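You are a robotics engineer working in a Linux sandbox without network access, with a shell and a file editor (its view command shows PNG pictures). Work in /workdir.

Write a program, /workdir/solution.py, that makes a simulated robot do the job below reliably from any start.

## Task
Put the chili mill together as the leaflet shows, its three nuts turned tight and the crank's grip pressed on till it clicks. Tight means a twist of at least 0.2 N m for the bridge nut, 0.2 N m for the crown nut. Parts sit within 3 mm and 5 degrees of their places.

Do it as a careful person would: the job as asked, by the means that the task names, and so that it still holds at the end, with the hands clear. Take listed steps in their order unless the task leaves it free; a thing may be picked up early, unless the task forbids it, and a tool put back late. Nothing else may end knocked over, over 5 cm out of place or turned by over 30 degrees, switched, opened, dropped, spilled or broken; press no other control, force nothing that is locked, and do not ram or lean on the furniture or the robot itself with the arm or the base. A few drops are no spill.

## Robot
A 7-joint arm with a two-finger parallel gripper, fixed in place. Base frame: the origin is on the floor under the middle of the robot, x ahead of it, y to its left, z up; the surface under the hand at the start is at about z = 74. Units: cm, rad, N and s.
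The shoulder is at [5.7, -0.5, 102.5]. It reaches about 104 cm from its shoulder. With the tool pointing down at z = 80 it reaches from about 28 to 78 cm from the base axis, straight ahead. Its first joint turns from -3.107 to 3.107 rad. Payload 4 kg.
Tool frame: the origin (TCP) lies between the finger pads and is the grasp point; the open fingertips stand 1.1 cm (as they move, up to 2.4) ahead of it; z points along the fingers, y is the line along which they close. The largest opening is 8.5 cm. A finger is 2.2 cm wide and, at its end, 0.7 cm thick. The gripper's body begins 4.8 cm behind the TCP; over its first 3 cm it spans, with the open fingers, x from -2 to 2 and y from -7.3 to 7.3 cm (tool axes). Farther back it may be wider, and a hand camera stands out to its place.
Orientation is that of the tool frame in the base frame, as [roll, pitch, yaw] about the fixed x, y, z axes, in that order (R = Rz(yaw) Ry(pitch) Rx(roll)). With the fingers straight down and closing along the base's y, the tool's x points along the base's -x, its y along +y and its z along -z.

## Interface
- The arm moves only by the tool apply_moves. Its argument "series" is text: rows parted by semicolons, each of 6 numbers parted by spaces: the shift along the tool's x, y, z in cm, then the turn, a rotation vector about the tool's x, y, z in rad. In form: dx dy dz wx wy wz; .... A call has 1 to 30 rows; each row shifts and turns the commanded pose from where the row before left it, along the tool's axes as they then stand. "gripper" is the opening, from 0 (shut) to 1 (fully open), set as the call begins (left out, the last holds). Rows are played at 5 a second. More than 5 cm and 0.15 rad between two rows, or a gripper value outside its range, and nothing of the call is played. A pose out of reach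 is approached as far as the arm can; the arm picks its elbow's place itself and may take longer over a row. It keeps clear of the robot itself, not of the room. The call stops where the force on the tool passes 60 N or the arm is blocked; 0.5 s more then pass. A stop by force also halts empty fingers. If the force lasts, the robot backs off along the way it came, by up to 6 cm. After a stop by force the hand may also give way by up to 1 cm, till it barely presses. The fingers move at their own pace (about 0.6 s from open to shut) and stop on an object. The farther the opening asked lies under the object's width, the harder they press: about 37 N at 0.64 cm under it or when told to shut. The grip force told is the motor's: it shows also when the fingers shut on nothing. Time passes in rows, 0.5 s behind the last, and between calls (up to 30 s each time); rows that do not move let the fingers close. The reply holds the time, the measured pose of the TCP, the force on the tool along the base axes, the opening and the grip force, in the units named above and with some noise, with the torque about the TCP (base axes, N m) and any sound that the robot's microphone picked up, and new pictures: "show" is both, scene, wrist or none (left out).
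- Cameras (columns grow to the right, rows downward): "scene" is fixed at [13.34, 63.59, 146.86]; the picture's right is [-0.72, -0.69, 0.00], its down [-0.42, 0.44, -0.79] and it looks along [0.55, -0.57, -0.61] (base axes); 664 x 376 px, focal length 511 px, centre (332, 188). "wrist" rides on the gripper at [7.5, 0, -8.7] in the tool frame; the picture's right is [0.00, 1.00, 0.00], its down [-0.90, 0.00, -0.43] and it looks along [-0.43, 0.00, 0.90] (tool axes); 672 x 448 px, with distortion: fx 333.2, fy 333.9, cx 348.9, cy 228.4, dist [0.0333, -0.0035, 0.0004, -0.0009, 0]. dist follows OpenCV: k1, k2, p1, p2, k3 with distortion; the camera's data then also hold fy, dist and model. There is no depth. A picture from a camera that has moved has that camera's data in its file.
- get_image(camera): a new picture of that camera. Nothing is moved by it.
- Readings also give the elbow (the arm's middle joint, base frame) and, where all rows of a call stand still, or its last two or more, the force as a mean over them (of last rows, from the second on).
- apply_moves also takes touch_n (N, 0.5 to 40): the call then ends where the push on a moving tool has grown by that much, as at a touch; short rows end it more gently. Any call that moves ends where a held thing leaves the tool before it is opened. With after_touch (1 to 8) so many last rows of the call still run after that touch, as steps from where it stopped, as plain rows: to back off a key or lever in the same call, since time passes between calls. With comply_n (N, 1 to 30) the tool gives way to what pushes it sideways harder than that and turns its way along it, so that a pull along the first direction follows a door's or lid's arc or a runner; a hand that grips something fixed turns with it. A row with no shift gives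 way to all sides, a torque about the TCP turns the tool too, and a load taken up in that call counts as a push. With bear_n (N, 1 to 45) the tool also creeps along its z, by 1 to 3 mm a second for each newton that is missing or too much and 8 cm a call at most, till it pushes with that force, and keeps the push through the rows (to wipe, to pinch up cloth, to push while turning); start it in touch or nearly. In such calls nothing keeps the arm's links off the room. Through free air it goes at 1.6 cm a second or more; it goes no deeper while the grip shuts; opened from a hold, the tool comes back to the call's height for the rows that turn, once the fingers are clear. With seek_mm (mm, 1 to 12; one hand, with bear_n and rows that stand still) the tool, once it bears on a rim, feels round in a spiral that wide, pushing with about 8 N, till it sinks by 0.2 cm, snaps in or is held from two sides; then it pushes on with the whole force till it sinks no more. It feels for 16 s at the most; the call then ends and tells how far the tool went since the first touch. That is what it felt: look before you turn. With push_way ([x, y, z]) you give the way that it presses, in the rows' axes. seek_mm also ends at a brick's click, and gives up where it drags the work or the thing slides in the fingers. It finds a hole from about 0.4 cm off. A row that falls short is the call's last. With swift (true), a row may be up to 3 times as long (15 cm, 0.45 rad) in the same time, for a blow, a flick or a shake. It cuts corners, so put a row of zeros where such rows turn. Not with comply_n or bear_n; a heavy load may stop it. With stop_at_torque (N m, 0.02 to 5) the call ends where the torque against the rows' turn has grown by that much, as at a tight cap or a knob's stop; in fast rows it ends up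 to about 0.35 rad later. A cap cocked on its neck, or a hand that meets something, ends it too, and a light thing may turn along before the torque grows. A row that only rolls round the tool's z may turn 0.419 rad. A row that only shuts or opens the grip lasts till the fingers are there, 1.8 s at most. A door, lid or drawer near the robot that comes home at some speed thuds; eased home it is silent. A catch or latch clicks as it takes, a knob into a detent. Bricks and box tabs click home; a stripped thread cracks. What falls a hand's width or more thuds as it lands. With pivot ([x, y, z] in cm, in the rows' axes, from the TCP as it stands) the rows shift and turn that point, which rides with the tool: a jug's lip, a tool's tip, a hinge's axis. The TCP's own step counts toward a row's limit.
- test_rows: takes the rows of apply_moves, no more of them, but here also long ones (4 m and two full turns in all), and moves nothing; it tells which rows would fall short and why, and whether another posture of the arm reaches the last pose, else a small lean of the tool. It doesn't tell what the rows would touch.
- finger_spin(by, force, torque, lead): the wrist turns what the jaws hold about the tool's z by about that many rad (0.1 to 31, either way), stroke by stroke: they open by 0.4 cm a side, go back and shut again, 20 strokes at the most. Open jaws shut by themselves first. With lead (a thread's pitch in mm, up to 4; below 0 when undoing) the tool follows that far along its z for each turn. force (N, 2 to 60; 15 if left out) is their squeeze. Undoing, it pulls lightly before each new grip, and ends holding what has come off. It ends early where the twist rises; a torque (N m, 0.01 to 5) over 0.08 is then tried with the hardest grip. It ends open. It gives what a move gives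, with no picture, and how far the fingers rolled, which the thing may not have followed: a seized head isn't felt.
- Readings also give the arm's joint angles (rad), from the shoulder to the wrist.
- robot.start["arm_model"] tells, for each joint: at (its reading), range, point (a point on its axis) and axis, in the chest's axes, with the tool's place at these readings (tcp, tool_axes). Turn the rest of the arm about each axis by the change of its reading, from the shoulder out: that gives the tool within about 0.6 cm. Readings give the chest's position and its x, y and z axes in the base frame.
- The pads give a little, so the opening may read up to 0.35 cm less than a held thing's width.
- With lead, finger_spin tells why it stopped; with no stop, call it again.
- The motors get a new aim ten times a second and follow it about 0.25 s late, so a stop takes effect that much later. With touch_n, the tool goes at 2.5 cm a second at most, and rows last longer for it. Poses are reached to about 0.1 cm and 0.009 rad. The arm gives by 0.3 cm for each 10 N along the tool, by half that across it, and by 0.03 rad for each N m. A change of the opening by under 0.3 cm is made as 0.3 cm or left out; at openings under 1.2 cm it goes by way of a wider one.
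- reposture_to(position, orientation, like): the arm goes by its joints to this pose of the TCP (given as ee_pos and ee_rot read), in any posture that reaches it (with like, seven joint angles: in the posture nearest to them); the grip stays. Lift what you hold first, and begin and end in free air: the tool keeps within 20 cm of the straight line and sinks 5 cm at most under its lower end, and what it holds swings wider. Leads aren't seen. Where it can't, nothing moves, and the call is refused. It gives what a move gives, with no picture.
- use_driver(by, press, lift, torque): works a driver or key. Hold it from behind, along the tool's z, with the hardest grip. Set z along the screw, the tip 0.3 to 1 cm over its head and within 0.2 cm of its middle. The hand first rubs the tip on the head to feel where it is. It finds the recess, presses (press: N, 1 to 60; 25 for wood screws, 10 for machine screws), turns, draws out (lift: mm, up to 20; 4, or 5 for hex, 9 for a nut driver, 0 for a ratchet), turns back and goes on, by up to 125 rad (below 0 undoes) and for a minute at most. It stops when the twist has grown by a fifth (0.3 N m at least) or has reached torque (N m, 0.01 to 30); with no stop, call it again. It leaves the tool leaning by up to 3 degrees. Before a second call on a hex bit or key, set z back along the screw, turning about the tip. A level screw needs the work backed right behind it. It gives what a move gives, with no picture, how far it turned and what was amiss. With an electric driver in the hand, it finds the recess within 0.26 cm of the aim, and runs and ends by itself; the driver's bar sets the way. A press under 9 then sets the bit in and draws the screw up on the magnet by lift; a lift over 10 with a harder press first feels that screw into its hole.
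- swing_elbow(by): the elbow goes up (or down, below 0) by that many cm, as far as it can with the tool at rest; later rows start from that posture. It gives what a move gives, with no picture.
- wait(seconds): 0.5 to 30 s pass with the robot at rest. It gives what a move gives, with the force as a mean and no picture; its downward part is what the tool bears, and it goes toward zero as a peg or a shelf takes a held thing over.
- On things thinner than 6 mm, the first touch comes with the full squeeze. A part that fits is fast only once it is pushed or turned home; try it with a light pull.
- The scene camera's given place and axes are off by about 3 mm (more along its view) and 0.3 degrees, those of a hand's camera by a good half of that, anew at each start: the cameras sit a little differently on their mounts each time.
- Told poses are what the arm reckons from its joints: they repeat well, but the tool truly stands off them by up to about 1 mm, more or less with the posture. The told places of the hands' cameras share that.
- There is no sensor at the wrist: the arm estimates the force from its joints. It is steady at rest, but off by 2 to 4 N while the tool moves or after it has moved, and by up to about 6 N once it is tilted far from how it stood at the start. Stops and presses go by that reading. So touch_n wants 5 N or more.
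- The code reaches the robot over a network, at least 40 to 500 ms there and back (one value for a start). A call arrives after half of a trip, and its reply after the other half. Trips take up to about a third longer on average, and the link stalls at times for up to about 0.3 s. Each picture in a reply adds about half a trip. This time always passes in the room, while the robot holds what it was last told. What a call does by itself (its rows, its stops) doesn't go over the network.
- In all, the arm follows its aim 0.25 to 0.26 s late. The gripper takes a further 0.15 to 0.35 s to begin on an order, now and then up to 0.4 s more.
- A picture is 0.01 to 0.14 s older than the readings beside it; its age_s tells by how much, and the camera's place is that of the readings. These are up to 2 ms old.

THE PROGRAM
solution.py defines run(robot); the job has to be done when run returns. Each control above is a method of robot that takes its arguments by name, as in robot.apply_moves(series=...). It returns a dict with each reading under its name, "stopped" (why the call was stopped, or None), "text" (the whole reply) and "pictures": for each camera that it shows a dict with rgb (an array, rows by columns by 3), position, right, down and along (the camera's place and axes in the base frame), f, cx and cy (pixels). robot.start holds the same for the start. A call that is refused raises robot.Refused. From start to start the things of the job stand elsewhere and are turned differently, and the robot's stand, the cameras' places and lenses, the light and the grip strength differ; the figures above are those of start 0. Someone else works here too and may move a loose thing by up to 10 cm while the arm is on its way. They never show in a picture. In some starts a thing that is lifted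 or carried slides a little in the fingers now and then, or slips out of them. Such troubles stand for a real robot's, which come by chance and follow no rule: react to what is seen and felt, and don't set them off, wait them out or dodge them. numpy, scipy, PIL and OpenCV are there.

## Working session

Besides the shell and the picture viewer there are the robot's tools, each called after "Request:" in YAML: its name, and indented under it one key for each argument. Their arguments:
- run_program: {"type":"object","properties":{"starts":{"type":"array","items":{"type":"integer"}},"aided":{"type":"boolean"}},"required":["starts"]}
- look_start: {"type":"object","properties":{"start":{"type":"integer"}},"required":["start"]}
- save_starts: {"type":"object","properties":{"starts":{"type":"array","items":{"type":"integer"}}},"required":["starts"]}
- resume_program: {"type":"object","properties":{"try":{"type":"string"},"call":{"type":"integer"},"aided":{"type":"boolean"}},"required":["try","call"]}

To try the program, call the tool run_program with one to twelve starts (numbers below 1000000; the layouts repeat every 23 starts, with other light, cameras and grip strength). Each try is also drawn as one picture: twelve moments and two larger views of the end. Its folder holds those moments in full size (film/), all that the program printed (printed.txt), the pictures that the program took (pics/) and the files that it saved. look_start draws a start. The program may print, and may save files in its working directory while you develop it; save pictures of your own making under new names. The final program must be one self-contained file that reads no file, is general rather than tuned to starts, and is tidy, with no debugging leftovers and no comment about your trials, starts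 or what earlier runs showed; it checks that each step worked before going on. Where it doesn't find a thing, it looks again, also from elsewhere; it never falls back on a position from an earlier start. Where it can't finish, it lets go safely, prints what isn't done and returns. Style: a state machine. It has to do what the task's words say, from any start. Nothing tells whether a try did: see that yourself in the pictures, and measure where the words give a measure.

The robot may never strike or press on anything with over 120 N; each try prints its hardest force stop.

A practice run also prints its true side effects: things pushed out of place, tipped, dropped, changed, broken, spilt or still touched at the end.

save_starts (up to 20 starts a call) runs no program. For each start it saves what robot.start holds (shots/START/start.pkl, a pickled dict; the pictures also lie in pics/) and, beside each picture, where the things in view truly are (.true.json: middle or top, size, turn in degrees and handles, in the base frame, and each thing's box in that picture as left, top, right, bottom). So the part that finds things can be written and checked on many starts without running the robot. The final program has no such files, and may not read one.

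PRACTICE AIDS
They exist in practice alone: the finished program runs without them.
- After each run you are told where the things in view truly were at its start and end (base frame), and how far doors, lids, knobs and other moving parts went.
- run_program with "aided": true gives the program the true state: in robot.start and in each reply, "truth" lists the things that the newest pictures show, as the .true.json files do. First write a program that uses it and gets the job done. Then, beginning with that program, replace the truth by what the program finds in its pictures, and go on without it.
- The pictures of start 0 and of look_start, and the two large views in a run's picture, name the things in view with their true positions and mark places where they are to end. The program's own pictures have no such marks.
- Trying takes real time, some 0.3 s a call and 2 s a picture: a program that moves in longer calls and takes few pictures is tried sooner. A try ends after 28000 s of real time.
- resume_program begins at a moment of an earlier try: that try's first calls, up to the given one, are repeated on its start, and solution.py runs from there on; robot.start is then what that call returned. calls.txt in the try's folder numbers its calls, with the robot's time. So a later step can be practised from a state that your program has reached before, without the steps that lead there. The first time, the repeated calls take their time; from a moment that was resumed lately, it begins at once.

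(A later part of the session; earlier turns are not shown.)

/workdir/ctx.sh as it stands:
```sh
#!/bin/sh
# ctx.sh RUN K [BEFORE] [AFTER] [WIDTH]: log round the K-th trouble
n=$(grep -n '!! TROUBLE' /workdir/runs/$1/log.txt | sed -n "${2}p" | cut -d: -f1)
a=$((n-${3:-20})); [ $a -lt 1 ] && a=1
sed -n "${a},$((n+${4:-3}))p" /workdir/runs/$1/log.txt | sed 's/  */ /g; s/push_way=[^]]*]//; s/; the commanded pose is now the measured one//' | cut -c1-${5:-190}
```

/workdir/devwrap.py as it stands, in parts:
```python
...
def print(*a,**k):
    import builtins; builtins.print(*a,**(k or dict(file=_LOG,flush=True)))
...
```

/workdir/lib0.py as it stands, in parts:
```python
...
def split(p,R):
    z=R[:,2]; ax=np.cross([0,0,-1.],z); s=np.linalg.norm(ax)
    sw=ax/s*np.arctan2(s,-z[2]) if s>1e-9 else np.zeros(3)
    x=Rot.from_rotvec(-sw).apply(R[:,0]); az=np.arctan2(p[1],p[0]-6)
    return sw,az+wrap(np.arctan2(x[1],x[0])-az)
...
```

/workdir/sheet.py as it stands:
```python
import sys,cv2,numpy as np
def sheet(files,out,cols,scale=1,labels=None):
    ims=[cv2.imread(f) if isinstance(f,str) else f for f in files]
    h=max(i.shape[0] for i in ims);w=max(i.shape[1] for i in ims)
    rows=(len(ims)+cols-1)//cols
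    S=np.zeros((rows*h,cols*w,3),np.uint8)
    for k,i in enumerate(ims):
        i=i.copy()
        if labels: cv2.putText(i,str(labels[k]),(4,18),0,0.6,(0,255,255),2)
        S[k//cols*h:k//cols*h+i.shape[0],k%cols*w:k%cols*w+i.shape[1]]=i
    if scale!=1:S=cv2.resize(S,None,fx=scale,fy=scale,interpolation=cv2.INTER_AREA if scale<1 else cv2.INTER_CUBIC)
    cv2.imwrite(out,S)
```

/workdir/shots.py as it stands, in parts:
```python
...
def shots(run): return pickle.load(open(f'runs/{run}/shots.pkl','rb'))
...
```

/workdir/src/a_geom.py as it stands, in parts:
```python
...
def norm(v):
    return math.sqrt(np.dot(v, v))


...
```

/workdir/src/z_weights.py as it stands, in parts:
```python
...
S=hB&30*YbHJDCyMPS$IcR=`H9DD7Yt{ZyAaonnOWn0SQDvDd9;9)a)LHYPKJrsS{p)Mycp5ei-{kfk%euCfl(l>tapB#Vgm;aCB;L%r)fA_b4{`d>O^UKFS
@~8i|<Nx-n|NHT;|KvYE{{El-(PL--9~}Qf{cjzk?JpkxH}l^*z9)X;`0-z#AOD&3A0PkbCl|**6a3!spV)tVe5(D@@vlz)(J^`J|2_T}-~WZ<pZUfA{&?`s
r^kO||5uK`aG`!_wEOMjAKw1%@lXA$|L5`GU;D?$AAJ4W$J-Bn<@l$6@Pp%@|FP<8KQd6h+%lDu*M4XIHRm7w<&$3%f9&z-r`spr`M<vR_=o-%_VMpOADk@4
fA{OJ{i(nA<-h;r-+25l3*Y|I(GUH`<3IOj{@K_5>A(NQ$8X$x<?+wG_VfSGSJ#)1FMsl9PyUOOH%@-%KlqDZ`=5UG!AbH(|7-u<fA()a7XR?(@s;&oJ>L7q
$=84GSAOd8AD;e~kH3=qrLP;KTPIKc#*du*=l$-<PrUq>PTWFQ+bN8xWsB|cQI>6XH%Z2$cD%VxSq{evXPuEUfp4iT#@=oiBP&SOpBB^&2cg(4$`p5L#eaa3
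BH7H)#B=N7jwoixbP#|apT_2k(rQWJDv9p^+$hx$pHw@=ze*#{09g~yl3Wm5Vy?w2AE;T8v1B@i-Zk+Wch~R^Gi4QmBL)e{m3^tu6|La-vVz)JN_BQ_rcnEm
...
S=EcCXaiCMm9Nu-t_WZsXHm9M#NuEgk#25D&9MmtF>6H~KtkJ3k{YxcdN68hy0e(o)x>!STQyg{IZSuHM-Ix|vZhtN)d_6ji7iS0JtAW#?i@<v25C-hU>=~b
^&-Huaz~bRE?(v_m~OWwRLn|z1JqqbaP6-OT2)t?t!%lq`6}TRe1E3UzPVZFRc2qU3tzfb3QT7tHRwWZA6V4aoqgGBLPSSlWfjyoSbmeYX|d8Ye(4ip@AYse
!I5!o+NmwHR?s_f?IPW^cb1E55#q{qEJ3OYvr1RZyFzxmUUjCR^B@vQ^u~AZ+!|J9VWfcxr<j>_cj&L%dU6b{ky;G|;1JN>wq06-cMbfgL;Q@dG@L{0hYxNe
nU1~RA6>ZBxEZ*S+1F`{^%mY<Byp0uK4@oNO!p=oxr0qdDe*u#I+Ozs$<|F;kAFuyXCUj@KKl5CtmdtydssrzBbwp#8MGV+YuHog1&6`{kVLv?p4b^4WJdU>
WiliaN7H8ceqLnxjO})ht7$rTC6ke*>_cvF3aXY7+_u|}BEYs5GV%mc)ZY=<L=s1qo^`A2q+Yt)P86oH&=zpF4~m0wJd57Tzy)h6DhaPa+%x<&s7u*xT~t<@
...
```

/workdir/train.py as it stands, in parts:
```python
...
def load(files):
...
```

```bash
cd /workdir && ./ctx.sh 015_start1 2 30 3 | grep -v " picture "; echo; ./ctx.sh 015_start2 1 26 3 | grep -v " picture "
```

```text
 mill_again: share True case [64.65 14.21 75.19] -89.96 (0.2s)
 crank_angle: 1.6 true [-90.0, -50.0] (0.6s)
 #354 t1022 3 rows gripper=0.34 -> [69.84 8.01 99.61] F[ 1.5 -1. -0.4] w2.84 
 #355 t1024 7 rows touch_n=10 -> [69.96 7.88 96.24] F[ 1.9 -0.9 0. ] w2.84 
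 #356 t1025 2 rows -> [69.99 7.86 96.14] F[ 1.8 -1.5 -0.8] w2.84 
 #357 t1026 2 rows -> [69.77 7.91 96.14] F[2.1 1. 0.1] w2.84 
 #358 t1028 3 rows gripper=0.04 -> [69.9 7.94 96.14] F[ 0.6 -1.6 -0.3] w0.80 
 #359 t1029 3 rows gripper=0.24 -> [69.82 7.98 96.1 ] F[ 1. -0.1 0.2] w1.96 
 #360 t1031 5 rows -> [ 69.77 7.97 100.16] F[-0.1 0.2 -0.6] w1.96 
 #361 t1033 3 rows gripper=1.0 -> [ 66.8 11.51 102.21] F[ 0.9 1.1 -0.2] w8.53 
 mill_again: share True case [64.71 14.33 75.19] -89.63 (0.2s)
 crank_angle: 3.3 true [-90.0, -51.0] (0.7s)
 #363 t1036 3 rows gripper=0.39 -> [ 70.09 7.59 101.01] F[ 0.7 -0.2 1.3] w3.32 
 #364 t1038 8 rows touch_n=10 -> [70.05 7.63 97.48] F[ 1.5 -2.6 1.5] w3.32 
 #365 t1039 2 rows -> [70.12 7.49 97.42] F[ 2. -1.1 1.7] w3.32 
 #366 t1040 2 rows -> [70.04 7.63 97.54] F[1.3 0.3 1.3] w3.32 
 #367 t1042 3 rows gripper=0.04 -> [70.05 7.62 97.54] F[ 1.4 -0.1 1.1] w0.28 
 #368 t1044 3 rows gripper=0.24 -> [70.04 7.63 97.54] F[ 1.4 -0.2 1. ] w1.96 
 #369 t1046 5 rows -> [ 70.02 7.59 101.55] F[1.1 0.3 1.1] w1.96 
== tighten_crown crown
 #370 t1048 8 rows gripper=0.66 -> [ 64.5 14.17 100.57] F[2.3 0.1 1.3] w5.60 
 #371 t1050 8 rows touch_n=10 -> [64.54 14.04 97.06] F[ 0.3 -0.4 3.5] w5.55 
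 #372 t1051 2 rows -> [64.51 14.19 97.06] F[ 1.3 -0.5 3.1] w5.60 
 #373 t1052 2 rows -> [64.46 14.09 97.05] F[ 1.3 -0.6 2.7] w5.55 
 #374 t1056 finger_spin by=20 force=15 torque=0.3 lead=1.25 -> [64.5 14.05 96.99] F[ 1. -1.2 1. ] w0.00 fingers rolled: 0.0 | strokes: 0 | stopped: the jaws are shut, and hold nothing
 #375 t1058 finger_spin by=20 force=15 torque=0.3 lead=1.25 -> [64.5 14.05 96.99] F[ 0.9 -1.2 0.8] w0.00 fingers rolled: 0.0 | strokes: 0 | stopped: the jaws are shut, and hold nothing
 #376 t1060 finger_spin by=20 force=15 torque=0.3 lead=1.25 -> [64.5 14.05 96.99] F[ 1. -1.3 0.9] w0.00 fingers rolled: 0.0 | strokes: 0 | stopped: the jaws are shut, and hold nothing
 #377 t1062 finger_spin by=20 force=15 torque=0.3 lead=1.25 -> [64.5 14.05 96.99] F[ 1. -1.3 0.9] w0.00 fingers rolled: 0.0 | strokes: 0 | stopped: the jaws are shut, and hold nothing
 #378 t1064 finger_spin by=20 force=15 torque=0.3 lead=1.25 -> [64.5 14.05 96.99] F[ 0.9 -1.3 0.9] w0.00 fingers rolled: 0.0 | strokes: 0 | stopped: the jaws are shut, and hold nothing
!! TROUBLE the crown does not get tight
tighten_crown: the crown does not get tight
== recover crown
 #379 t1066 3 rows gripper=0.14 -> [64.5 14.05 97.01] F[ 1. -1.2 1. ] w1.20 

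 in_hand: moved [-0.01 -0. -0. ] turned 0.0 share 0.51 err [-0.01 -0.05 0.11] tilt 3/0 (0.0s)
== lift crown left -16.78
 #304 t687 4 rows -> [ 45.57 -11.92 79.91] F[-0.2 0.9 -1.8] w2.59 
== carry crown left -13.72
 #305 t693 25 rows -> [ 69.88 -10.76 98.69] F[-1.1 2.4 -2.2] w2.59 
== align crown left 3.46
 in_hand: moved [ 0.02 -0. -0. ] turned 0.0 share 0.58 err [0.06 0.08 0.11] tilt 0/3 (0.0s)
 mill_again: share True case [ 69.73 -10.78 75.19] -89.89 (0.2s)
== insert crown left 3.42
 #307 t695 3 rows -> [ 69.73 -10.72 96.92] F[-1.4 1.5 -1.2] w2.59 
 #308 t696 2 rows -> [ 69.75 -10.83 96.77] F[-1.1 1.8 -1.8] w2.59 
 #309 t697 2 rows -> [ 69.73 -10.8 96.74] F[-1.3 1.5 -1.3] w2.59 
 #310 t701 14 rows touch_n=6.0 -> [ 69.74 -10.75 95.99] F[-0.7 2. -0.3] w2.56 stopped in row 14: TOUCH
 #311 t709 10 rows bear_n=8  seek_mm=5 -> [ 69.77 -10.66 95.93] F[-0.4 0.6 0.1] w2.48 the tool went since the first touch: [0.03, 0.08, -0.07] | stopped in row 10: it sank and bears again, o
== screw crown left 0.70
 #312 t770 finger_spin by=20 force=15 torque=0.07 lead=1.25 -> [ 69.75 -10.75 95.62] F[-1.7 0.8 0.5] w3.85 fingers rolled: 13.439 | strokes: 5
 #313 t830 finger_spin by=20 force=15 torque=0.07 lead=1.25 -> [ 69.8 -10.77 95.35] F[-1.2 0.9 -0.6] w3.85 fingers rolled: 12.741 | strokes: 5
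 #314 t900 finger_spin by=20 force=15 torque=0.07 lead=1.25 -> [ 69.69 -10.75 95.05] F[-1.5 2.3 -0.3] w3.82 fingers rolled: 10.996 | strokes: 6 | stopped: the twist at the wrist rose to the 
 #315 t902 6 rows -> [ 69.69 -10.84 99.04] F[-0.3 0.6 0.6] w3.82 
== square_crank crown
 #316 t905 13 rows gripper=1.0 -> [ 71.73 -14.84 101.48] F[-1.6 0.9 -0.7] w8.53 
 mill_again: share True case [ 69.76 -10.77 75.19] -89.85 (0.2s)
 crank_angle: -8.0 true [-90.0, -58.0] (0.6s)
!! TROUBLE there is no free way for the hand
square_crank: there is no free way for the hand
== recover crown
 #318 t907 3 rows gripper=1.0 -> [ 71.74 -14.82 101.5 ] F[-1.7 0.8 -0.6] w8.53 
```

```bash
cd /workdir && for s in 10 18; do ./ctx.sh 015_start$s 1 9 0 | grep -v " picture "; echo; done;  ./ctx.sh 015_start3 1 42 0 | grep -v " picture "; echo; ./ctx.sh 015_start3 2 12 0 | grep -v " picture "
```

```text
 #54 t102 8 rows touch_n=10 -> [61.08 -8.23 79.56] F[-0.2 -1.5 1.5] w3.95 
 #55 t103 2 rows -> [61.26 -8.27 79.58] F[-0.1 -1.3 0.4] w3.95 
 #56 t105 3 rows gripper=0.13 -> [61.25 -8.26 79.58] F[-0.4 -1.1 0.5] w1.88 
 in_hand: moved [-0.02 -0.01 -0. ] turned 0.0 share 0.56 err [ 0.03 -0.02 0.11] tilt 1/0 (0.0s)
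== lift cone left -1.55
 #58 t106 4 rows -> [61.3 -8.25 82.58] F[-1. -1.3 -0.3] w1.88 
== carry cone left 1.46
 #59 t108 12 rows -> [ 53.04 -14.97 93.04] F[-0.5 0.4 0.1] w1.04 stopped in row 6: the held thing left the tool
!! TROUBLE the arm did not get there: stopped in row 6: the held thing left the tool

 #298 t720 15 rows touch_n=6.0 -> [64.72 4.23 96.01] F[1.8 1.1 2.5] w2.61 stopped in row 10: TOUCH
 #299 t738 10 rows bear_n=8  seek_mm=5 -> [64.62 4.45 95.79] F[ 8.9 -3.7 8.5] w2.51 the tool went since the first touch: [-0.1, 0.23, -0.23]
 #300 t739 5 rows -> [64.52 4.64 96.73] F[ 11. -0.1 -19.3] w2.51 
== align crown left 1.57
 in_hand: moved [-0.23 -0.01 0.27] turned -6.4 share 0.49 err [-0.05 0.27 0.51] tilt 6/0 (0.1s)
 mill_again: share True case [64.66 4.14 75.1 ] -89.82 (0.2s)
== carry crown left 1.32
 #302 t742 17 rows -> [64.32 4.49 99.15] F[-0.1 1.3 1.9] w1.52 stopped in row 7: the held thing left the tool
!! TROUBLE the arm did not get there: stopped in row 7: the held thing left the tool

 #110 t267 4 rows -> [62.53 -8.67 98.03] F[-0.6 0.1 -0.2] w1.57 
 #111 t268 2 rows -> [62.53 -8.63 98.04] F[-0.8 -0.2 -1.1] w1.57 
 #112 t270 2 rows -> [62.43 -8.67 98.12] F[-1.2 0. -1.1] w1.57 
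 #113 t273 15 rows touch_n=6.0 -> [62.38 -8.63 96.6 ] F[-0.4 0.1 0.5] w1.57 
 #114 t278 18 rows touch_n=6.0 -> [62.53 -8.7 89.4 ] F[-2.9 -1.9 1.5] w1.57 
 #115 t280 8 rows touch_n=6.0 -> [62.5 -8.68 89.13] F[-1.4 -1.2 1.5] w1.57 stopped in row 8: TOUCH
== release sleeve left 0.14
 #116 t282 3 rows gripper=0.28 -> [62.5 -8.68 89.13] F[-1.2 -1.1 1.2] w2.37 
 #117 t284 6 rows -> [62.54 -8.68 93.15] F[-0.4 0.6 -0.4] w2.37 
== verify sleeve
 #118 t286 3 rows gripper=1.0 -> [62.46 -8.85 93.47] F[-1.9 -0.4 -1.3] w8.48 
 mill_again: share True case [62.44 -8.75 74.92] 5.85 (0.1s)
 off_seat: sleeve 0.02 err [-0.11 -0.08 -0.11] tilt 1/0 (0.1s)
SAVED 119
== choose sleeve
== plan_mounting hopper
 #120 t290 13 rows gripper=1.0 -> [69.06 21.99 86.19] F[-1.4 -0.4 -0.5] w8.48 
 estimate: hopper 1 views merit 1.24 at [69.01 22.56 76.9 ] axis [-0. -0. 1.] err [ 0.01 -0.04 0. ] tilt 0/0 (0.2s)
 #122 t296 25 rows gripper=1.0 -> [69.67 21.27 86.21] F[-0.9 0. 0.3] w8.48 
 estimate: hopper 2 views merit 1.29 at [69.01 22.55 76.9 ] axis [-0. -0. 1.] err [ 0.01 -0.05 0. ] tilt 0/0 (0.1s)
 transfer: hopper pitch 32 cost 0.6+0.3 open 2.5 (2.0s)
== take hopper
 #124 t303 17 rows gripper=0.29 -> [67.83 17.41 83.89] F[ 1.6 -1.5 0.2] w2.53 
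 confirm: [ 0.04 -0.03 0. ] err [ 0.04 -0.08 0. ] tilt 0/0 (0.1s)
 #126 t306 7 rows touch_n=10 -> [69.51 17.88 80.88] F[ 0.9 -1.2 -0.4] w2.53 
 #127 t307 2 rows -> [69.61 17.86 80.96] F[ 1.5 -0.9 -0.5] w2.53 
 #128 t308 2 rows -> [69.59 17.92 80.87] F[ 2. -1.3 -0.5] w2.53 
 #129 t310 3 rows gripper=0.0 -> [69.59 17.92 80.86] F[ 1.8 -1.2 -0.5] w0.48 
 in_hand: moved [-0.24 0. -0.12] turned -1.7 share 0.50 err [ 0.03 -0.01 -0.06] tilt 2/2 (0.1s)
== lift hopper left -10.68
 #131 t312 4 rows -> [69.61 17.89 83.96] F[ 1.4 -0.6 -1.7] w0.48 
== carry hopper left -7.63
 #132 t316 16 rows -> [ 60.83 -13.1 102.5 ] F[ 1. -0.3 -1.1] w0.48 
== align hopper left 13.41
 in_hand: moved [ 0. -0.01 -0. ] turned -0.0 share 0.46 err [-0.02 0.04 -0.14] tilt 0/3 (0.0s)
 mill_again: share False case [62.44 -8.75 74.92] 5.85 (0.1s)
!! TROUBLE the mill is not where it was

== take crank
 #291 t708 22 rows gripper=0.31 -> [ 74.54 -41. 81.69] F[ 0.4 0.4 -0.1] w2.64 
 confirm: [ 0.07 -0.11 0. ] err [-0.09 -0.12 -0.09] tilt 0/5 (0.1s)
 #293 t711 9 rows touch_n=10 -> [ 75.54 -42.01 78.37] F[-0.2 -0.3 -0.1] w2.64 
 #294 t712 2 rows -> [ 75.72 -42. 78.56] F[-0.8 0.1 -0.1] w2.64 
 #295 t713 2 rows -> [ 75.62 -41.9 78.48] F[-0.1 0. -0.1] w2.64 
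 #296 t715 3 rows gripper=0.0 -> [ 75.62 -41.92 78.44] F[-0.1 -0.1 0. ] w0.80 
 in_hand: moved [-0.05 0.02 -0. ] turned 0.0 share 0.34 err [-0.06 -0.05 -0.2 ] tilt 0/3 (0.0s)
== lift crank left -15.64
 #298 t717 4 rows -> [ 75.67 -41.94 81.52] F[ 0.1 0.3 -0.3] w0.00 stopped in row 4: the held thing left the tool
!! TROUBLE the arm did not get there: stopped in row 4: the held thing left the tool
```

```bash
cd /workdir && ./ctx.sh 015_start5 1 22 0 | grep -v " picture "; echo; ./ctx.sh 015_start5 2 14 0 | grep -v " picture "; echo; ./ctx.sh 015_start5 3 14 0 | grep -v " picture "; echo;  ./ctx.sh 015_start5 4 14 0 | grep -v " picture "
```

```text
 estimate: collar 7 views merit 1.31 at [48.1 15.94 75.7 ] axis [-0. 0. 1.] err [ 0.1 0.14 -0. ] tilt 0/0 (0.5s)
 estimate: crank 7 views merit 1.02 at [59.42 -9.87 75.27] axis [-0.1 0.11 0.99] err [ 0.12 0.03 -0.13] tilt 9/7 (0.4s)
 estimate: crown 7 views merit 1.30 at [50.39 7.3 76.36] axis [ 0.07 -0.02 1. ] (0.4s)
 estimate: grip 7 views merit 0.98 at [37.46 -2.61 75.29] axis [0.49 0.87 0.11] (0.3s)
== locate_case None
 #17 t40 22 rows gripper=1.0 -> [73.39 12.59 99.3 ] F[-1.2 -0.4 -2.1] w8.53 
 estimate: case 1 views merit 0.95 at [74.77 21.34 84.53] axis [-0. -0. 1.] err [-0.13 -0.16 0.43] tilt 0/2 (0.2s)
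 #19 t48 30 rows gripper=1.0 -> [69.04 24.16 99.35] F[-1.6 -1.2 -2. ] w8.53 
 #20 t50 9 rows gripper=1.0 -> [67.83 27.23 99.31] F[-2. -0.4 -0.6] w8.53 
 estimate: case 2 views merit 1.02 at [74.91 21.54 84.03] axis [ 0.04 -0. 1. ] err [ 0.01 0.04 -0.07] tilt 2/2 (0.3s)
 #22 t53 6 rows gripper=1.0 -> [ 69.3 23.54 100.42] F[-1.5 0.9 -0.5] w8.53 
 estimate: case 3 views merit 0.98 at [74.91 21.53 84.03] axis [ 0.04 -0. 1. ] err [ 0.01 0.03 -0.07] tilt 2/2 (0.5s)
SAVED 23
== choose None
== plan_case_move None
 #24 t59 12 rows gripper=1.0 -> [62.08 29.64 83.6 ] F[-0.9 0.7 -0.1] w8.53 
 estimate: cone 1 views merit 0.27 at [54.23 30.3 80.04] axis [ 0.32 -0.26 0.91] err [1.03 2. 3.24] tilt 25/0 (0.2s)
!! TROUBLE the cone is not where it was

== plan_case_move None
 transfer: case pitch 8 cost 0.1+0.3 open 2.8 (3.3s)
== take case
 #49 t117 24 rows gripper=0.33 -> [74.08 18.9 96.04] F[-0.8 0.4 0.5] w2.76 
 confirm: [ 0.02 -0.02 0. ] err [-0.04 0.04 0.04] tilt 0/2 (0.2s)
 #51 t120 8 rows touch_n=10 -> [74.62 19.07 92.63] F[-0.9 0. 1.3] w2.76 
 #52 t122 3 rows gripper=0.0 -> [74.61 18.97 92.65] F[-1.4 -2.1 1.3] w0.80 
 in_hand: moved [-0.04 -0.03 -0. ] turned 0.0 share 0.30 err [-0.08 0.01 0. ] tilt 0/2 (0.0s)
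== lift case
 #54 t124 4 rows -> [74.48 18.99 92.76] F[ 5.2 0.6 -12.7] w0.80 
== carry case
 #55 t126 4 rows -> [64.22 19.14 98.15] F[-3. 1. -1.3] w0.00 stopped in row 4: the held thing left the tool
!! TROUBLE the arm did not get there: stopped in row 4: the held thing left the tool

== take case
 #81 t188 16 rows gripper=0.33 -> [72.96 18.11 96.11] F[-1.4 0.5 -0.8] w2.84 
 confirm: [ 0. -0.05 0. ] err [-0.03 0. 0.06] tilt 0/2 (0.2s)
 #83 t192 8 rows touch_n=10 -> [73.33 18.11 92.56] F[-2.4 0.1 -0.3] w2.84 
 #84 t193 2 rows -> [73.39 18.16 92.7 ] F[-0.4 -0.8 -0.1] w2.84 
 #85 t194 2 rows -> [73.32 18.16 92.7 ] F[ 0.3 -0.1 -1.5] w2.84 
 #86 t196 3 rows gripper=0.0 -> [73.31 18.12 92.62] F[ 0.7 -0.3 -1.2] w0.80 
 in_hand: moved [-0.06 -0. -0. ] turned -0.0 share 0.32 err [-0.04 0.01 0.07] tilt 0/2 (0.1s)
== lift case left -0.26
 #88 t198 4 rows -> [73.23 18.12 92.72] F[ 4.3 1.4 -14.7] w0.80 
== carry case left -0.19
 #89 t200 4 rows -> [64.42 19.64 98.2 ] F[-0.6 0.4 -0.9] w0.00 stopped in row 4: the held thing left the tool
!! TROUBLE the arm did not get there: stopped in row 4: the held thing left the tool

 #135 t288 7 rows touch_n=10 -> [39.46 36. 77.94] F[-1.6 -1. 1.2] w7.44 
 #136 t289 2 rows -> [39.36 36.17 77.94] F[-1.8 -0.5 -1.1] w7.44 
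 #137 t290 2 rows -> [39.41 36.12 77.94] F[-2.3 0.2 -1. ] w7.44 
 #138 t293 3 rows gripper=0.55 -> [39.41 36.14 77.95] F[-3.3 -0.9 -0.4] w5.52 
 in_hand: moved [-0.05 -0.03 -0. ] turned 0.0 share 0.37 err [ 0.01 0.12 -0.09] tilt 9/9 (0.0s)
== lift till left -6.92
 #140 t295 4 rows -> [39.34 36.04 80.9 ] F[-0.8 -0.3 -3.8] w5.52 
== carry till left -7.01
 #141 t301 25 rows -> [72.93 25.61 80.79] F[-1.1 -0.9 -1.2] w5.52 
== align till left 9.72
 in_hand: moved [ 0.01 0.02 -0. ] turned -0.0 share 0.30 err [ 0.03 0.04 -0.08] tilt 3/3 (0.0s)
 mill_again: share False case [64.17 17.08 75.22] 133.51 (0.0s)
!! TROUBLE the mill is not where it was
```

```bash
cd /workdir && for d in runs/015_start*; do awk -v d=$d '/^== /{st=$2" "$3" "$4} /left the tool/&&/#/{print d, st, $1,$2,$3,$4, $0 ~ /row [0-9]+/ ? substr($0, match($0,/row [0-9]+/), 6):"", substr($0, match($0,/->/), 26)} /heard/{print d, st, $1, substr($0, match($0,/heard/), 40)}' $d/log.txt; done | sed 's/runs.015_//; s/  */ /g'; echo; for d in runs/015_start*; do awk -v d=$d '/^== /{st=$2" "$3} /in_hand/{ s=$0; gsub(/[\[\]]/," ",s); split(s,a," "); if (st ~ /align/ && (a[3]^2+a[4]^2+a[5]^2>0.02 || a[7]^2>1)) print d, st, $0}' $d/log.txt; done | sed 's/runs.015_//; s/  */ /g' | cut -c1-150
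```

```text
start0 lift till #30 t58 4 rows row 4: -> [45.65 2.9 80.82] F[0
start10 carry cone left #59 t108 12 rows row 6: -> [ 53.04 -14.97 93.04] 
start10 carry crown left #378 t960 18 rows row 6: -> [ 57.05 -17.82 94.69] 
start15 carry crown left #449 t1212 14 rows row 4: -> [ 65.18 -12.34 106.22] 
start15 carry crown left #820 t1856 10 rows row 7: -> [ 54.59 -27.76 92.21] 
start15 carry crown left #913 t2044 18 rows row 14 -> [ 64.16 -11.11 102.67] 
start18 carry crown left #302 t742 17 rows row 7: -> [64.32 4.49 99.15] F[-
start18 carry crown left #431 t992 3 rows row 1: -> [64.67 4.24 98.98] F[ 
start18 lift crown left #473 t1080 4 rows row 4: -> [64.65 4.26 99.11] F[1
start2 carry crown left #735 t1642 14 rows row 5: -> [ 56.8 -15.12 94.18] 
start3 lift crank left #298 t717 4 rows row 4: -> [ 75.67 -41.94 81.52] 
start5 carry case #55 t126 4 rows row 4: -> [64.22 19.14 98.15] F[-
start5 carry case left #89 t200 4 rows row 4: -> [64.42 19.64 98.2 ] F[-
start6 press_grip grip #390 heard: snap

start0 align till in_hand: moved [ 0.12 -0. -0.29] turned 4.8 share 0.60 err [0. 0.05 0.05] tilt 5/5 (0.2s)
start1 align second in_hand: moved [-0.18 0. 0.26] turned -3.0 share 0.45 err [-0.25 0.05 -0.15] tilt 3/1 (0.1s)
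start18 align crown in_hand: moved [-0.23 -0.01 0.27] turned -6.4 share 0.49 err [-0.05 0.27 0.51] tilt 6/0 (0.1s)
start3 align hopper in_hand: moved [-0.14 -0.02 0.26] turned -4.7 share 0.62 err [ 0.01 -0.01 0.03] tilt 5/5 (0.1s)
start3 align hopper in_hand: moved [-0.2 -0.01 0.22] turned -4.9 share 0.66 err [-0.04 0.02 0.04] tilt 5/5 (0.2s)
```

```bash
cd /workdir && cat shots.py && cat > moves.py <<'EOF'
import pickle,sys,glob,numpy as np
for d in sorted(glob.glob(sys.argv[1])):
    try: S=pickle.load(open(d+'/shots.pkl','rb'))
    except Exception as e: print(d,'none'); continue
    last={}; out=[]
    for i,s in enumerate(S):
        for t in s['truth'] or []:
            n=t['name']; c=np.array(t['centre'])
            if n=='bridge nut': continue
            if n in last:
                j,c0=last[n]; dd=np.linalg.norm(c-c0)
                held=any((x['load'] is not None) and x['name'] and x['name'].split()[-1] in n.replace('crank grip','grip') for x in S[j:i+1])
                if dd>1.2 and not held and c[2]<86 and not (s['name'] and s['name'] in s['mounted'] and s['name'].split()[-1] in n): out.append(f"{n} {dd:.1f}cm shots {j}->{i} ({S[j]['tag']} {S[j]['name']} -> {s['tag']} {s['name']})")
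            last[n]=(i,c)
    print(d,len(S)); [print('    ',o) for o in out[:4]]
EOF
python3 moves.py 'runs/015_start*'
```

```text
"rebuilds the program's state at a saved picture"
from tplan import *
TN={'till':'spice till','cone':'cone burr','ring':'ring burr','sleeve':'spacer sleeve','hopper':'mill hopper','bridge':'mill bridge','nut':'bridge nut','washer':'thrust washer','collar':'setting collar','crank':'mill crank','crown':'crown nut','grip':'crank grip','case':'mill case','board':'mill board','leaflet':'leaflet'}
def shots(run): return pickle.load(open(f'runs/{run}/shots.pkl','rb'))
def view_of(s):
    p=dict(s['pic']); p['rgb']=cv2.imdecode(p['rgb'],-1)
    return View(p,s['opening'],Pose(*s['corr']) if s['opening'] is not None else None)
_arm=Arm(FakeRobot(0))
def state(s):
    room=Room(_arm); room.mounted=list(s['mounted']); _arm.opening=s['opening']
    for k,p in s['bodies'].items(): room.place(k,Pose(*p))
    load=Body(SHAPES[kind_of(s['name'])],Pose(*s['load'])) if s['load'] else None
    v=view_of(s)
    if v.tool: _arm.pose=v.tool
    return room,Eyes(room),v,load
def tru(s,name,near):
    ts=[t for t in s['truth'] if t['name']==TN[kind_of(name)]]
    return min(ts,key=lambda t:norm(np.array(t['centre'])-near)) if ts else None
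def labels_im(v): return show(v.rgb,np.kron(v.chances.argmax(-1),np.ones((2,2),int)))
runs/015_start0 334
runs/015_start1 401
     spice till 6.1cm shots 13->14 (plan_mounting till -> take till)
runs/015_start10 552
     cone burr 5.5cm shots 20->21 (take cone -> survey cone)
     mill case 2.9cm shots 111->112 (take crown -> survey crown)
     spice till 3.1cm shots 111->112 (take crown -> survey crown)
     ring burr 3.6cm shots 111->112 (take crown -> survey crown)
runs/015_start12 571
     mill case 13.3cm shots 108->109 (align crown -> survey crown)
     spice till 14.2cm shots 108->109 (align crown -> survey crown)
     cone burr 15.8cm shots 108->109 (align crown -> survey crown)
     ring burr 15.8cm shots 108->109 (align crown -> survey crown)
runs/015_start15 436
     mill case 1.9cm shots 310->311 (take crown -> survey crown)
     spice till 1.8cm shots 310->311 (take crown -> survey crown)
     cone burr 1.6cm shots 310->311 (take crown -> survey crown)
     ring burr 1.7cm shots 310->311 (take crown -> survey crown)
runs/015_start18 534
runs/015_start2 564
     mill case 1.3cm shots 283->284 (take crown -> survey crown)
     spice till 1.5cm shots 283->284 (take crown -> survey crown)
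     cone burr 1.4cm shots 283->284 (take crown -> survey crown)
     ring burr 1.5cm shots 283->284 (take crown -> survey crown)
runs/015_start20 585
runs/015_start3 573
     cone burr 6.9cm shots 16->17 (verify till -> plan_mounting cone)
     cone burr 2.2cm shots 17->18 (plan_mounting cone -> plan_mounting cone)
     mill crank 3.0cm shots 84->85 (take crank -> survey crank)
runs/015_start5 394
     cone burr 9.3cm shots 11->12 (locate_case None -> plan_case_move None)
     mill case 1.4cm shots 25->26 (take case -> survey case)
     mill case 8.4cm shots 38->39 (take case -> survey case)
runs/015_start6 101
runs/015_start8 341
```

```bash
cd /workdir && grep '!! TROUBLE' runs/015_start8/log.txt | cut -c1-90 | uniq -c; n=$(grep -n 'second nut is not where' runs/015_start8/log.txt | head -1 | cut -d: -f1); sed -n "$((n-10)),$((n+75))p" runs/015_start8/log.txt | grep -v " picture " | grep -v "7 views\|gripper=1.0" | sed 's/  */ /g' | cut -c1-170; grep '!! TROUBLE' runs/015_start0/log.txt | cut -c1-90 | uniq -c
```

```text
      1 !! TROUBLE the till does not go in
      3 !! TROUBLE there is no place to set the till down
      3 !! TROUBLE the till does not go in
      1 !! TROUBLE the second nut is not where it was
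     18 !! TROUBLE the case could not be made out
 mill_again: share True case [ 41.64 -56.93 74.92] -127.27 (0.2s)
 off_seat: first nut -0.06 err [-0.99 0.1 -0.91] tilt 0/0 (0.2s)
SAVED 406
== choose first nut
== plan_mounting second nut
!! TROUBLE the second nut is not where it was
plan_mounting: the second nut is not where it was
== recover second nut
 #411 t882 5 rows -> [ 21.7 -49.41 85.44] F[-0.9 -1.6 0.2] w8.52 
== survey second nut
== locate_case second nut
 estimate: case 1 views merit 0.19 at [ 39.91 -55.23 84.18] axis [-0. -0. 1.] err [ 0.01 -0.03 -0.12] tilt 0/0 (0.9s)
 estimate: case 2 views merit 0.24 at [ 39.93 -55.23 84.18] axis [-0. -0. 1.] err [ 0.03 -0.03 -0.12] tilt 0/0 (1.2s)
 estimate: case 3 views merit 0.27 at [ 39.94 -55.23 84.18] axis [-0. 0. 1.] err [ 0.04 -0.03 -0.12] tilt 0/0 (1.7s)
 estimate: case 4 views merit 0.29 at [ 39.93 -55.23 84.19] axis [-0. 0. 1.] err [ 0.03 -0.03 -0.11] tilt 0/0 (1.8s)
 estimate: case 5 views merit 0.29 at [ 39.93 -55.22 84.21] axis [0. 0. 1.] err [ 0.03 -0.02 -0.09] tilt 0/0 (0.9s)
!! TROUBLE the case could not be made out
locate_case: the case could not be made out
== recover second nut
 #438 t947 5 rows -> [ 30.01 -58.9 102.83] F[-0.8 -1.6 0.8] w8.52 
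== survey second nut
== locate_case second nut
 estimate: case 1 views merit 0.54 at [ 39.91 -55.23 84.3 ] axis [-0.01 -0.01 1. ] err [ 0.01 -0.03 -0. ] tilt 1/0 (0.3s)
      1 !! TROUBLE the arm did not get there: stopped in row 4: the held thing left the tool; the 
      1 !! TROUBLE the till does not go in
      3 !! TROUBLE there is no place to set the till down
      3 !! TROUBLE the till does not go in
      1 !! TROUBLE the till cannot be put down as it is held
      1 !! TROUBLE the bridge is not in its seat
     16 !! TROUBLE the case could not be made out
```

```bash
cd /workdir && cat src/d_camera.py && sed -n 1,200p tplan.py && cat dev.py
```

```text
# ---------------------------------------------------------------- pictures

WIDTHS = (12, 16, 28, 28, 36, 36, 36, 36, 36, 36, 36, 28, 16, 20, len(LABELS))


@functools.lru_cache(None)
def network():
    """The weights and biases of the small U-Net that labels pixels."""
    data = zlib.decompress(base64.b85decode(''.join(WEIGHTS.split())))
    layers, at = [], 0
    for taps, inputs, outputs in zip([9] * 13 + [1], WIDTHS, WIDTHS[1:]):
        scale, bias = np.frombuffer(data, '<f4', 2 * outputs, at).reshape(2, outputs)
        steps = np.frombuffer(data, np.int8, taps * inputs * outputs, at + 8 * outputs)
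        layers.append((steps.reshape(taps, inputs, outputs) * scale, bias))
        at += 8 * outputs + steps.size
    return layers


def label_pixels(rgb):
    """For each pixel, at half size, the chance of each label."""
    layers = iter(network())

    def convolve(x):
        weights, bias = next(layers)
        padded = np.pad(x, ((1, 1), (1, 1), (0, 0)))
        taps = (padded[k // 3:k // 3 + x.shape[0], k % 3:k % 3 + x.shape[1]] @ weights[k] for k in range(9))
        return np.maximum(sum(taps, bias), 0)

    def blocks(x):
        return x.reshape(x.shape[0] // 2, 2, x.shape[1] // 2, 2, -1).swapaxes(1, 2)

    rows, columns = rgb.shape[:2]
    x = np.log((rgb + 12.0) / (rgb.mean() + 12)) @ (4 * np.eye(3) - 0.85)
    x = blocks(np.pad(x.astype(np.float32), ((0, -rows % 32), (0, -columns % 32), (0, 0))))
    levels = [convolve(x.reshape(*x.shape[:2], 12))]
    for _ in range(4):
        levels.append(convolve(convolve(blocks(levels[-1]).mean((2, 3)))))
    x = levels.pop()
    while levels:
        x = convolve(x.repeat(2, 0).repeat(2, 1) + levels.pop())
    weights, bias = next(layers)
    scores = x[:rows // 2, :columns // 2] @ weights[0] + bias
    scores = np.exp(np.maximum(scores - scores.max(-1, keepdims=True), -12))
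    return (scores * (255.4 / scores.sum(-1, keepdims=True))).astype(np.uint8)


def label_numbers(names):
    return [LABELS.index(name) for name in names]


class Patch:
    """A connected stretch of a picture: the rays of its outline, and where something may cut that outline."""

    def __init__(self, view, outline, area, cut):
        self.area, self.cut = area, cut
        self.rays = view.rays(outline)
        self.pixel = (outline.min(0) + outline.max(0)) / 2
        self.ray = view.rays(self.pixel)[0]


class View:
    """A picture with its camera. A wrist picture also knows where the hand and its fingers were."""

    def __init__(self, picture, opening=None, correction=None):
        self.rgb = np.ascontiguousarray(picture['rgb'], np.uint8)
        self.size = np.array(self.rgb.shape[1::-1])
        self.focal = np.array([picture['f'], picture.get('fy', picture['f'])], float)
        self.centre = np.array([picture['cx'], picture['cy']], float)
        self.lens = np.array(picture.get('dist', np.zeros(5)), float)
        axes = np.c_[picture['right'], picture['down'], picture['along']]
        self.told = Pose(picture['position'], Rotation.from_matrix(axes).as_matrix())
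        self.camera = self.told @ (correction or Pose())
        self.opening = opening
        self.tool = None if opening is None else self.told @ CAMERA_MOUNT.inverse()
        self._patches = {}

    @property
    def eye(self):
        return self.camera.t

    def tones(self):
        return cv2.GaussianBlur(np.log(self.rgb.astype(np.float32) + 25), (0, 0), 0.7)

    def chances(self):
        return label_pixels(self.rgb)

    def screened(self):
        """At half size, the pixels at the frame's border or near the fingers."""
        mask = np.pad(np.zeros(self.size[::-1] // 2 - 2, np.uint8), 1, constant_values=1)
        for shape in fingers(self.opening) if self.tool else ():
            for solid in shape.solids:
                corners = (self.project(self.tool(solid.corners)) / 2).astype(np.int32)
                cv2.fillConvexPoly(mask, cv2.convexHull(corners), 1)
        return mask

    def project(self, points):
        p = self.camera.local(points)
        depth = np.maximum(p[..., 2], 0.5)
        x, y = np.clip(p[..., 0] / depth, -2, 2), np.clip(p[..., 1] / depth, -2, 2)
        k1, k2, p1, p2 = self.lens[:4]
        r2 = x * x + y * y
        gain = 1 + k1 * r2 + k2 * r2 * r2
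        return np.stack([x * gain + 2 * p1 * x * y + p2 * (r2 + 2 * x * x),
                         y * gain + 2 * p2 * x * y + p1 * (r2 + 2 * y * y)], -1) * self.focal + self.centre

    def rays(self, pixels):
        matrix = np.array([[self.focal[0], 0, self.centre[0]], [0, self.focal[1], self.centre[1]], [0, 0, 1]])
        flat = cv2.undistortPoints(np.asarray(pixels, float).reshape(-1, 1, 2), matrix, self.lens)[:, 0]
        return unit(np.c_[flat, np.ones(len(flat))] @ self.camera.R.T)

    def on_level(self, ray, height):
        return self.eye + ray * (height - self.eye[2]) / min(ray[2], -0.05)

    def frames(self, points, margin=5):
        pixels = self.project(points)
        ahead = self.camera.local(points)[..., 2] > 3
        return ahead & (pixels > margin).all(-1) & (pixels < self.size - 1 - margin).all(-1)

    def shows(self, points, blockers=()):
        """Which points are in the frame and behind neither the fingers nor one of the blockers."""
        shown = self.frames(points)
        own = [Body(shape, self.tool) for shape in fingers(self.opening)] if self.tool else []
        for body in own + list(blockers):
            if shown.any():
                shown[shown] = ~body.hides(points[shown], self.eye)
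        return shown

    def chance(self, points, labels):
        """The chance that each point's pixel shows one of the labels."""
        rows, columns = self.chances.shape[:2]
        u, v = np.moveaxis((self.project(points) / 2 + 0.25).astype(int), -1, 0)
        return self.chances[np.clip(v, 0, rows - 1), np.clip(u, 0, columns - 1)][..., label_numbers(labels)].sum(-1) / 255

    def patches(self, labels):
        """The patches that show any of the labels."""
        if labels not in self._patches:
            own, bore = self.chances[..., label_numbers(labels)].sum(-1, dtype=np.uint8), self.chances[..., -1]
            harmless = self.chances[..., label_numbers(('other', 'board', 'bore'))].sum(-1, dtype=np.uint8)
            foreign = cv2.erode((own + harmless < 110).astype(np.uint8), np.ones((2, 2)))
            cut = cv2.dilate(foreign | self.screened, np.ones((5, 5)))
            mask = cv2.resize(own + bore * (cv2.dilate(own, np.ones((5, 5))) > 128), None, fx=2, fy=2) > 127
            outlines = cv2.findContours(mask.astype(np.uint8), cv2.RETR_EXTERNAL, cv2.CHAIN_APPROX_NONE)[0]
            self._patches[labels] = [Patch(self, o[:, 0], cv2.contourArea(o), cut[o[:, 0, 1] // 2, o[:, 0, 0] // 2] > 0)
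                                     for o in outlines if cv2.contourArea(o) > 20]
        return self._patches[labels]

    def nearest_edges(self, pixels, normals, reach):
        """Searches along each normal: the offset of the best edge in pixels and how far to trust it."""
        steps = np.arange(-reach - 1, reach + 1.01, 0.5)
        line = pixels[:, None] + normals[:, None] * steps[:, None]
        sideways = 1.2 * normals[:, None, ::-1] * (1, -1)
        profile = sum(cv2.remap(self.tones, (line + k * sideways).astype(np.float32), None, cv2.INTER_LINEAR,
                                borderMode=cv2.BORDER_REPLICATE) for k in (-1, 0, 1)) / 3
        slope = np.linalg.norm(profile[:, 2:] - profile[:, :-2], axis=2)
        before, at, after, steps = slope[:, :-2], slope[:, 1:-1], slope[:, 2:], steps[2:-2]
        merit = np.where((at >= before) & (at > after), at * np.exp(-0.5 * (steps / (0.6 * reach)) ** 2), 0)
        best = np.arange(len(merit)), merit.argmax(1)
        bend = np.minimum(before[best] - 2 * at[best] + after[best], -1e-6)
        trust = np.clip((at[best] - 0.035) / 0.12, 0, 1) * (merit[best] > 0)
        return steps[best[1]] + np.clip(0.25 * (before[best] - after[best]) / bend, -0.5, 0.5), trust


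def viewpoint(target, distance, azimuth, elevation, roll=0.0, row=0.0):
    """The tool pose whose camera sees the target from that side.

    With roll 0 the fingers lie on the upper side of the line of sight; row lifts the target in the picture (rad).
    """
    level = np.array([np.cos(azimuth), np.sin(azimuth), 0])
    along = -level * np.cos(elevation) - UP * np.sin(elevation)
    right = np.cross(level, UP)
    axes = np.c_[right, np.cross(along, right), along] @ about_z(roll) @ turn([-row, 0, 0])
    return Pose(target - along * distance, axes) @ CAMERA_MOUNT.inverse()
from tsurvey import *
class FakeRobot:
    def __init__(s,n): s.start=pickle.load(open(f'shots/{n}/start.pkl','rb')); s.start.setdefault('text','')
def world(n):
    r=RUNS[n]; P=unpack(pickle.load(open(f'runs/{r}/poses.pkl','rb'))[0]); arm=Arm(FakeRobot(n)); room=Room(arm)
    for k,p in P.items(): room.bodies[{'nutA':'first nut','nutB':'second nut'}.get(k,k)]=Body(SHAPES[kind(k)],p)
    return room
if __name__=='__main__':
  for n in eval(sys.argv[1]):
    room=world(n); pl=Planner(room); out=[]; t0=time.time()
    while not pl.reaches_nuts(room.bodies['case'].pose):
        pose,there=pl.nearer_place(); print('case to',pose.t,np.degrees(pose.yaw),there,time.time()-t0)
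        if there:
            room.place('moved case',pose); r=pl.shifting(there[0]); del room.bodies['moved case']; room.place(there[0],r[1].poses[0]); print(r[1].poses[0].t)
        else:
            r=pl.transfer('case',[Seat([pose])],lambda g:abs(g.pitch)<0.6); print(r[0].grasp.pitch,r[0].grasp.hold.cost,r[0].grasp.pose.t,time.time()-t0); room.place('case',pose)
    for name in PARTS:
        t=time.time(); res=pl.mounting(name)
        if res is None:
            sh=pl.shifting(name); out.append(f'**{name} NONE shift {sh and (round(np.degrees(sh[0].grasp.pitch)),sh[1].poses[0].t.round(),sh[1].poses[0].axis.round())}'+f' way {pl.in_the_way(name,pl.mounting)}')
        else:
            pick,seat=res; put=pl.put(name,pick.grasp.pose,pick.grasp.hold.width,seat); c=pick.cost+put.cost+pick.grasp.cost
            if len(sys.argv)>2 or c>2.5: out.append(f'{name} p{np.degrees(pick.grasp.pitch):.0f} c{pick.grasp.cost:.1f}+{pick.cost:.1f}+{put.cost:.1f} e{put.early:.1f}'+(f' t{time.time()-t:.0f}' if time.time()-t>3 else ''))
        room.place(name,room.seat_of(name).poses[0]); room.mounted.append(name)
    print(n,f'{time.time()-t0:.0f}s','; '.join(out),flush=True)
"development helpers"
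import pickle,glob,json,sys,time
from sheet import sheet
for _f in sorted(glob.glob('/workdir/src/*.py')): exec(compile(open(_f).read(),_f,'exec'))
np.set_printoptions(precision=3,suppress=True,linewidth=170)
def load_data(run):
    d=pickle.load(open(f'/workdir/runs/{run}/data.pkl','rb')); vs=[]
    for e in d['D']:
        p=dict(e['pic']); p['rgb']=cv2.imdecode(p['rgb'],-1); v=View(p,e['opening']); v.tag=e['tag']; v.truth=e['truth']; v.p=p; vs.append(v)
    return d['T'],vs
import os
RUNS=sorted([os.path.basename(os.path.dirname(f)) for f in glob.glob('/workdir/runs/0[01]*/data.pkl') if int(f.split('/')[3][:3])<=11],key=lambda r:int(r.split('start')[1]))
def overlay(v,bodies,s=2,crop=None,blockers=(),col=(0,255,0)):
    px=[v.project(seen_edges(v,b,[o for o in bodies if o is not b]+list(blockers))[0]) for b in bodies]; uv=np.concatenate(px)
    lo=np.zeros(2,int); hi=v.size.copy()
    if crop and len(uv):
        lo=np.maximum(uv.min(0)-12,0).astype(int); hi=np.minimum(uv.max(0)+12,v.size).astype(int); s=crop/max(hi-lo)
    elif crop: s=crop/max(hi)
    im=cv2.resize(v.rgb[lo[1]:hi[1],lo[0]:hi[0],::-1],None,fx=s,fy=s,interpolation=cv2.INTER_CUBIC)
    for p in (uv-lo+0.5)*s-0.5: cv2.circle(im,tuple((p*16).astype(int)),14,col,-1,cv2.LINE_AA,4)
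    return im
HE=pickle.load(open('/workdir/he_all.pkl','rb')) if os.path.exists('/workdir/he_all.pkl') else {}
def load_cal(run):
    T,vs=load_data(run); x=HE[run]
    for v in vs:
        if v.tag!='scene': v.camera=v.told@Pose(x[:3],turn(x[3:]))
    return T,vs
def tpose(t,local=(0,0,0)):
    return Pose(t['centre'],about_z(np.radians(t['yaw'])))@Pose(-np.array(local,float))
```

```bash
cd /workdir && cat sheet.py | head -20; python3 - <<'EOF'
import cv2,numpy as np
ims=[cv2.imread(f'shots/{n}/pics/000_scene.png') if cv2.imread(f'shots/{n}/pics/000_scene.png') is not None else None for n in (5,3,8,12)]
import glob; print(glob.glob('shots/5/pics/*'))
if ims[0] is not None: cv2.imwrite('v/four.png',np.vstack([np.hstack(ims[:2]),np.hstack(ims[2:])]))
EOF
```

```text
import sys,cv2,numpy as np
def sheet(files,out,cols,scale=1,labels=None):
    ims=[cv2.imread(f) if isinstance(f,str) else f for f in files]
    h=max(i.shape[0] for i in ims);w=max(i.shape[1] for i in ims)
    rows=(len(ims)+cols-1)//cols
    S=np.zeros((rows*h,cols*w,3),np.uint8)
    for k,i in enumerate(ims):
        i=i.copy()
        if labels: cv2.putText(i,str(labels[k]),(4,18),0,0.6,(0,255,255),2)
        S[k//cols*h:k//cols*h+i.shape[0],k%cols*w:k%cols*w+i.shape[1]]=i
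    if scale!=1:S=cv2.resize(S,None,fx=scale,fy=scale,interpolation=cv2.INTER_AREA if scale<1 else cv2.INTER_CUBIC)
    cv2.imwrite(out,S)
['shots/5/pics/000_wrist.true.json', 'shots/5/pics/000_scene.png', 'shots/5/pics/000_wrist.json', 'shots/5/pics/000_scene.json', 'shots/5/pics/000_scene.true.json', 'shots/5/pics/000_wrist.png']
```

View /workdir/v/four.png

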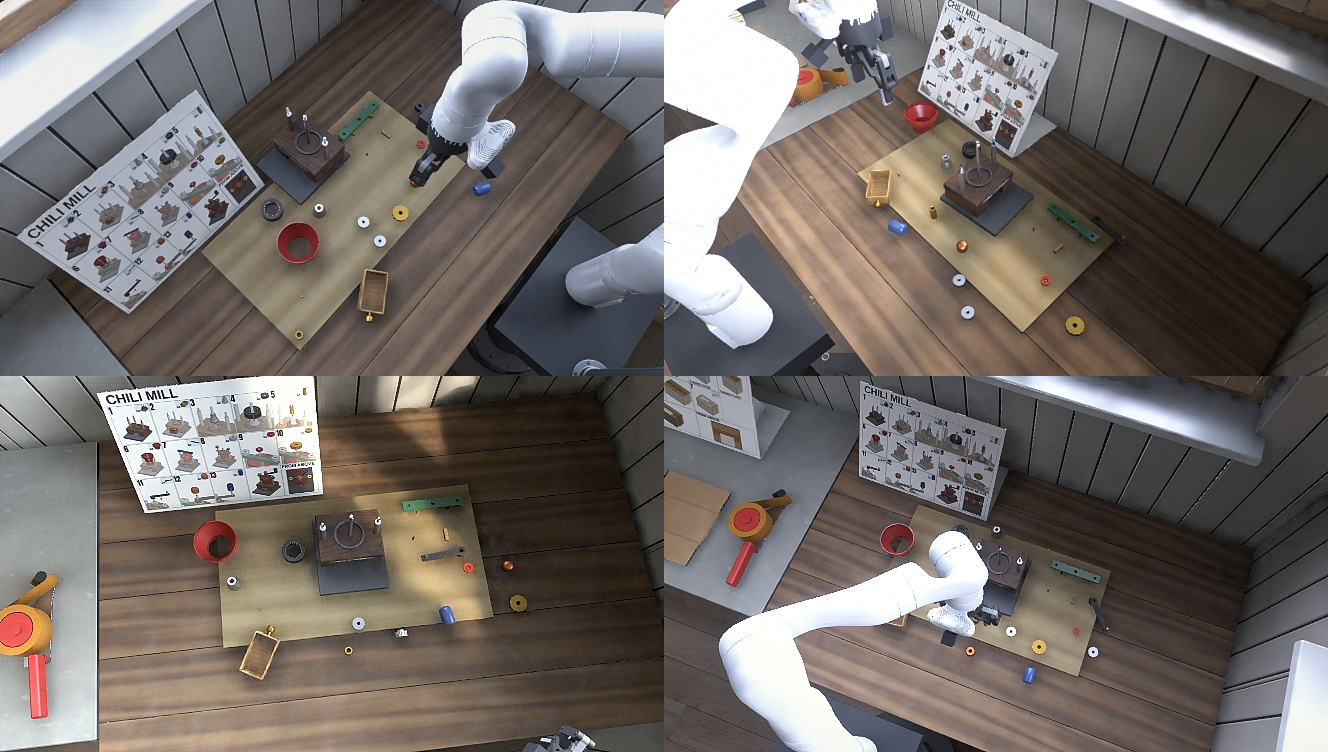

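```bash
cd /workdir && python3 - <<'EOF'
import pickle,glob,numpy as np,os
for f in sorted(glob.glob('runs/0[01]*/data.pkl'),key=lambda f:int(f.split('start')[1].split('/')[0])):
    d=pickle.load(open(f,'rb')); last={}; out=[]
    for i,e in enumerate(d['D']):
        nuts=[]
        for t in e['truth'] or []:
            n=t['name']; c=np.array(t['centre'])
            if n=='bridge nut':
                k=last.setdefault('nuts',[])
                if all(np.linalg.norm(c-q)>1.2 for q in k):
                    k.append(c)
                    if len(k)>2: out.append(f"nut at {i} {e['tag']}")
                continue
            if n in last and np.linalg.norm(c-last[n][0])>1.5: out.append(f"{n} {np.linalg.norm(c-last[n][0]):.1f} yaw {t['yaw']-last[n][1]} at {i} {e['tag']}")
            last[n]=(c,t['yaw'])
    print(f.split('/')[1],out)
EOF
```

```text
010_start0 ['spice till 8.9 yaw 1.0 at 20 spice till']
009_start1 []
010_start2 []
010_start3 []
010_start4 []
010_start5 []
010_start6 []
010_start7 []
009_start8 []
010_start9 []
010_start10 []
010_start11 []
010_start12 []
010_start13 []
011_start14 []
011_start15 []
011_start16 []
011_start17 []
011_start18 ['crown nut 6.6 yaw -15.0 at 15 crown nut']
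011_start19 []
011_start20 []
011_start21 []
011_start22 []
```

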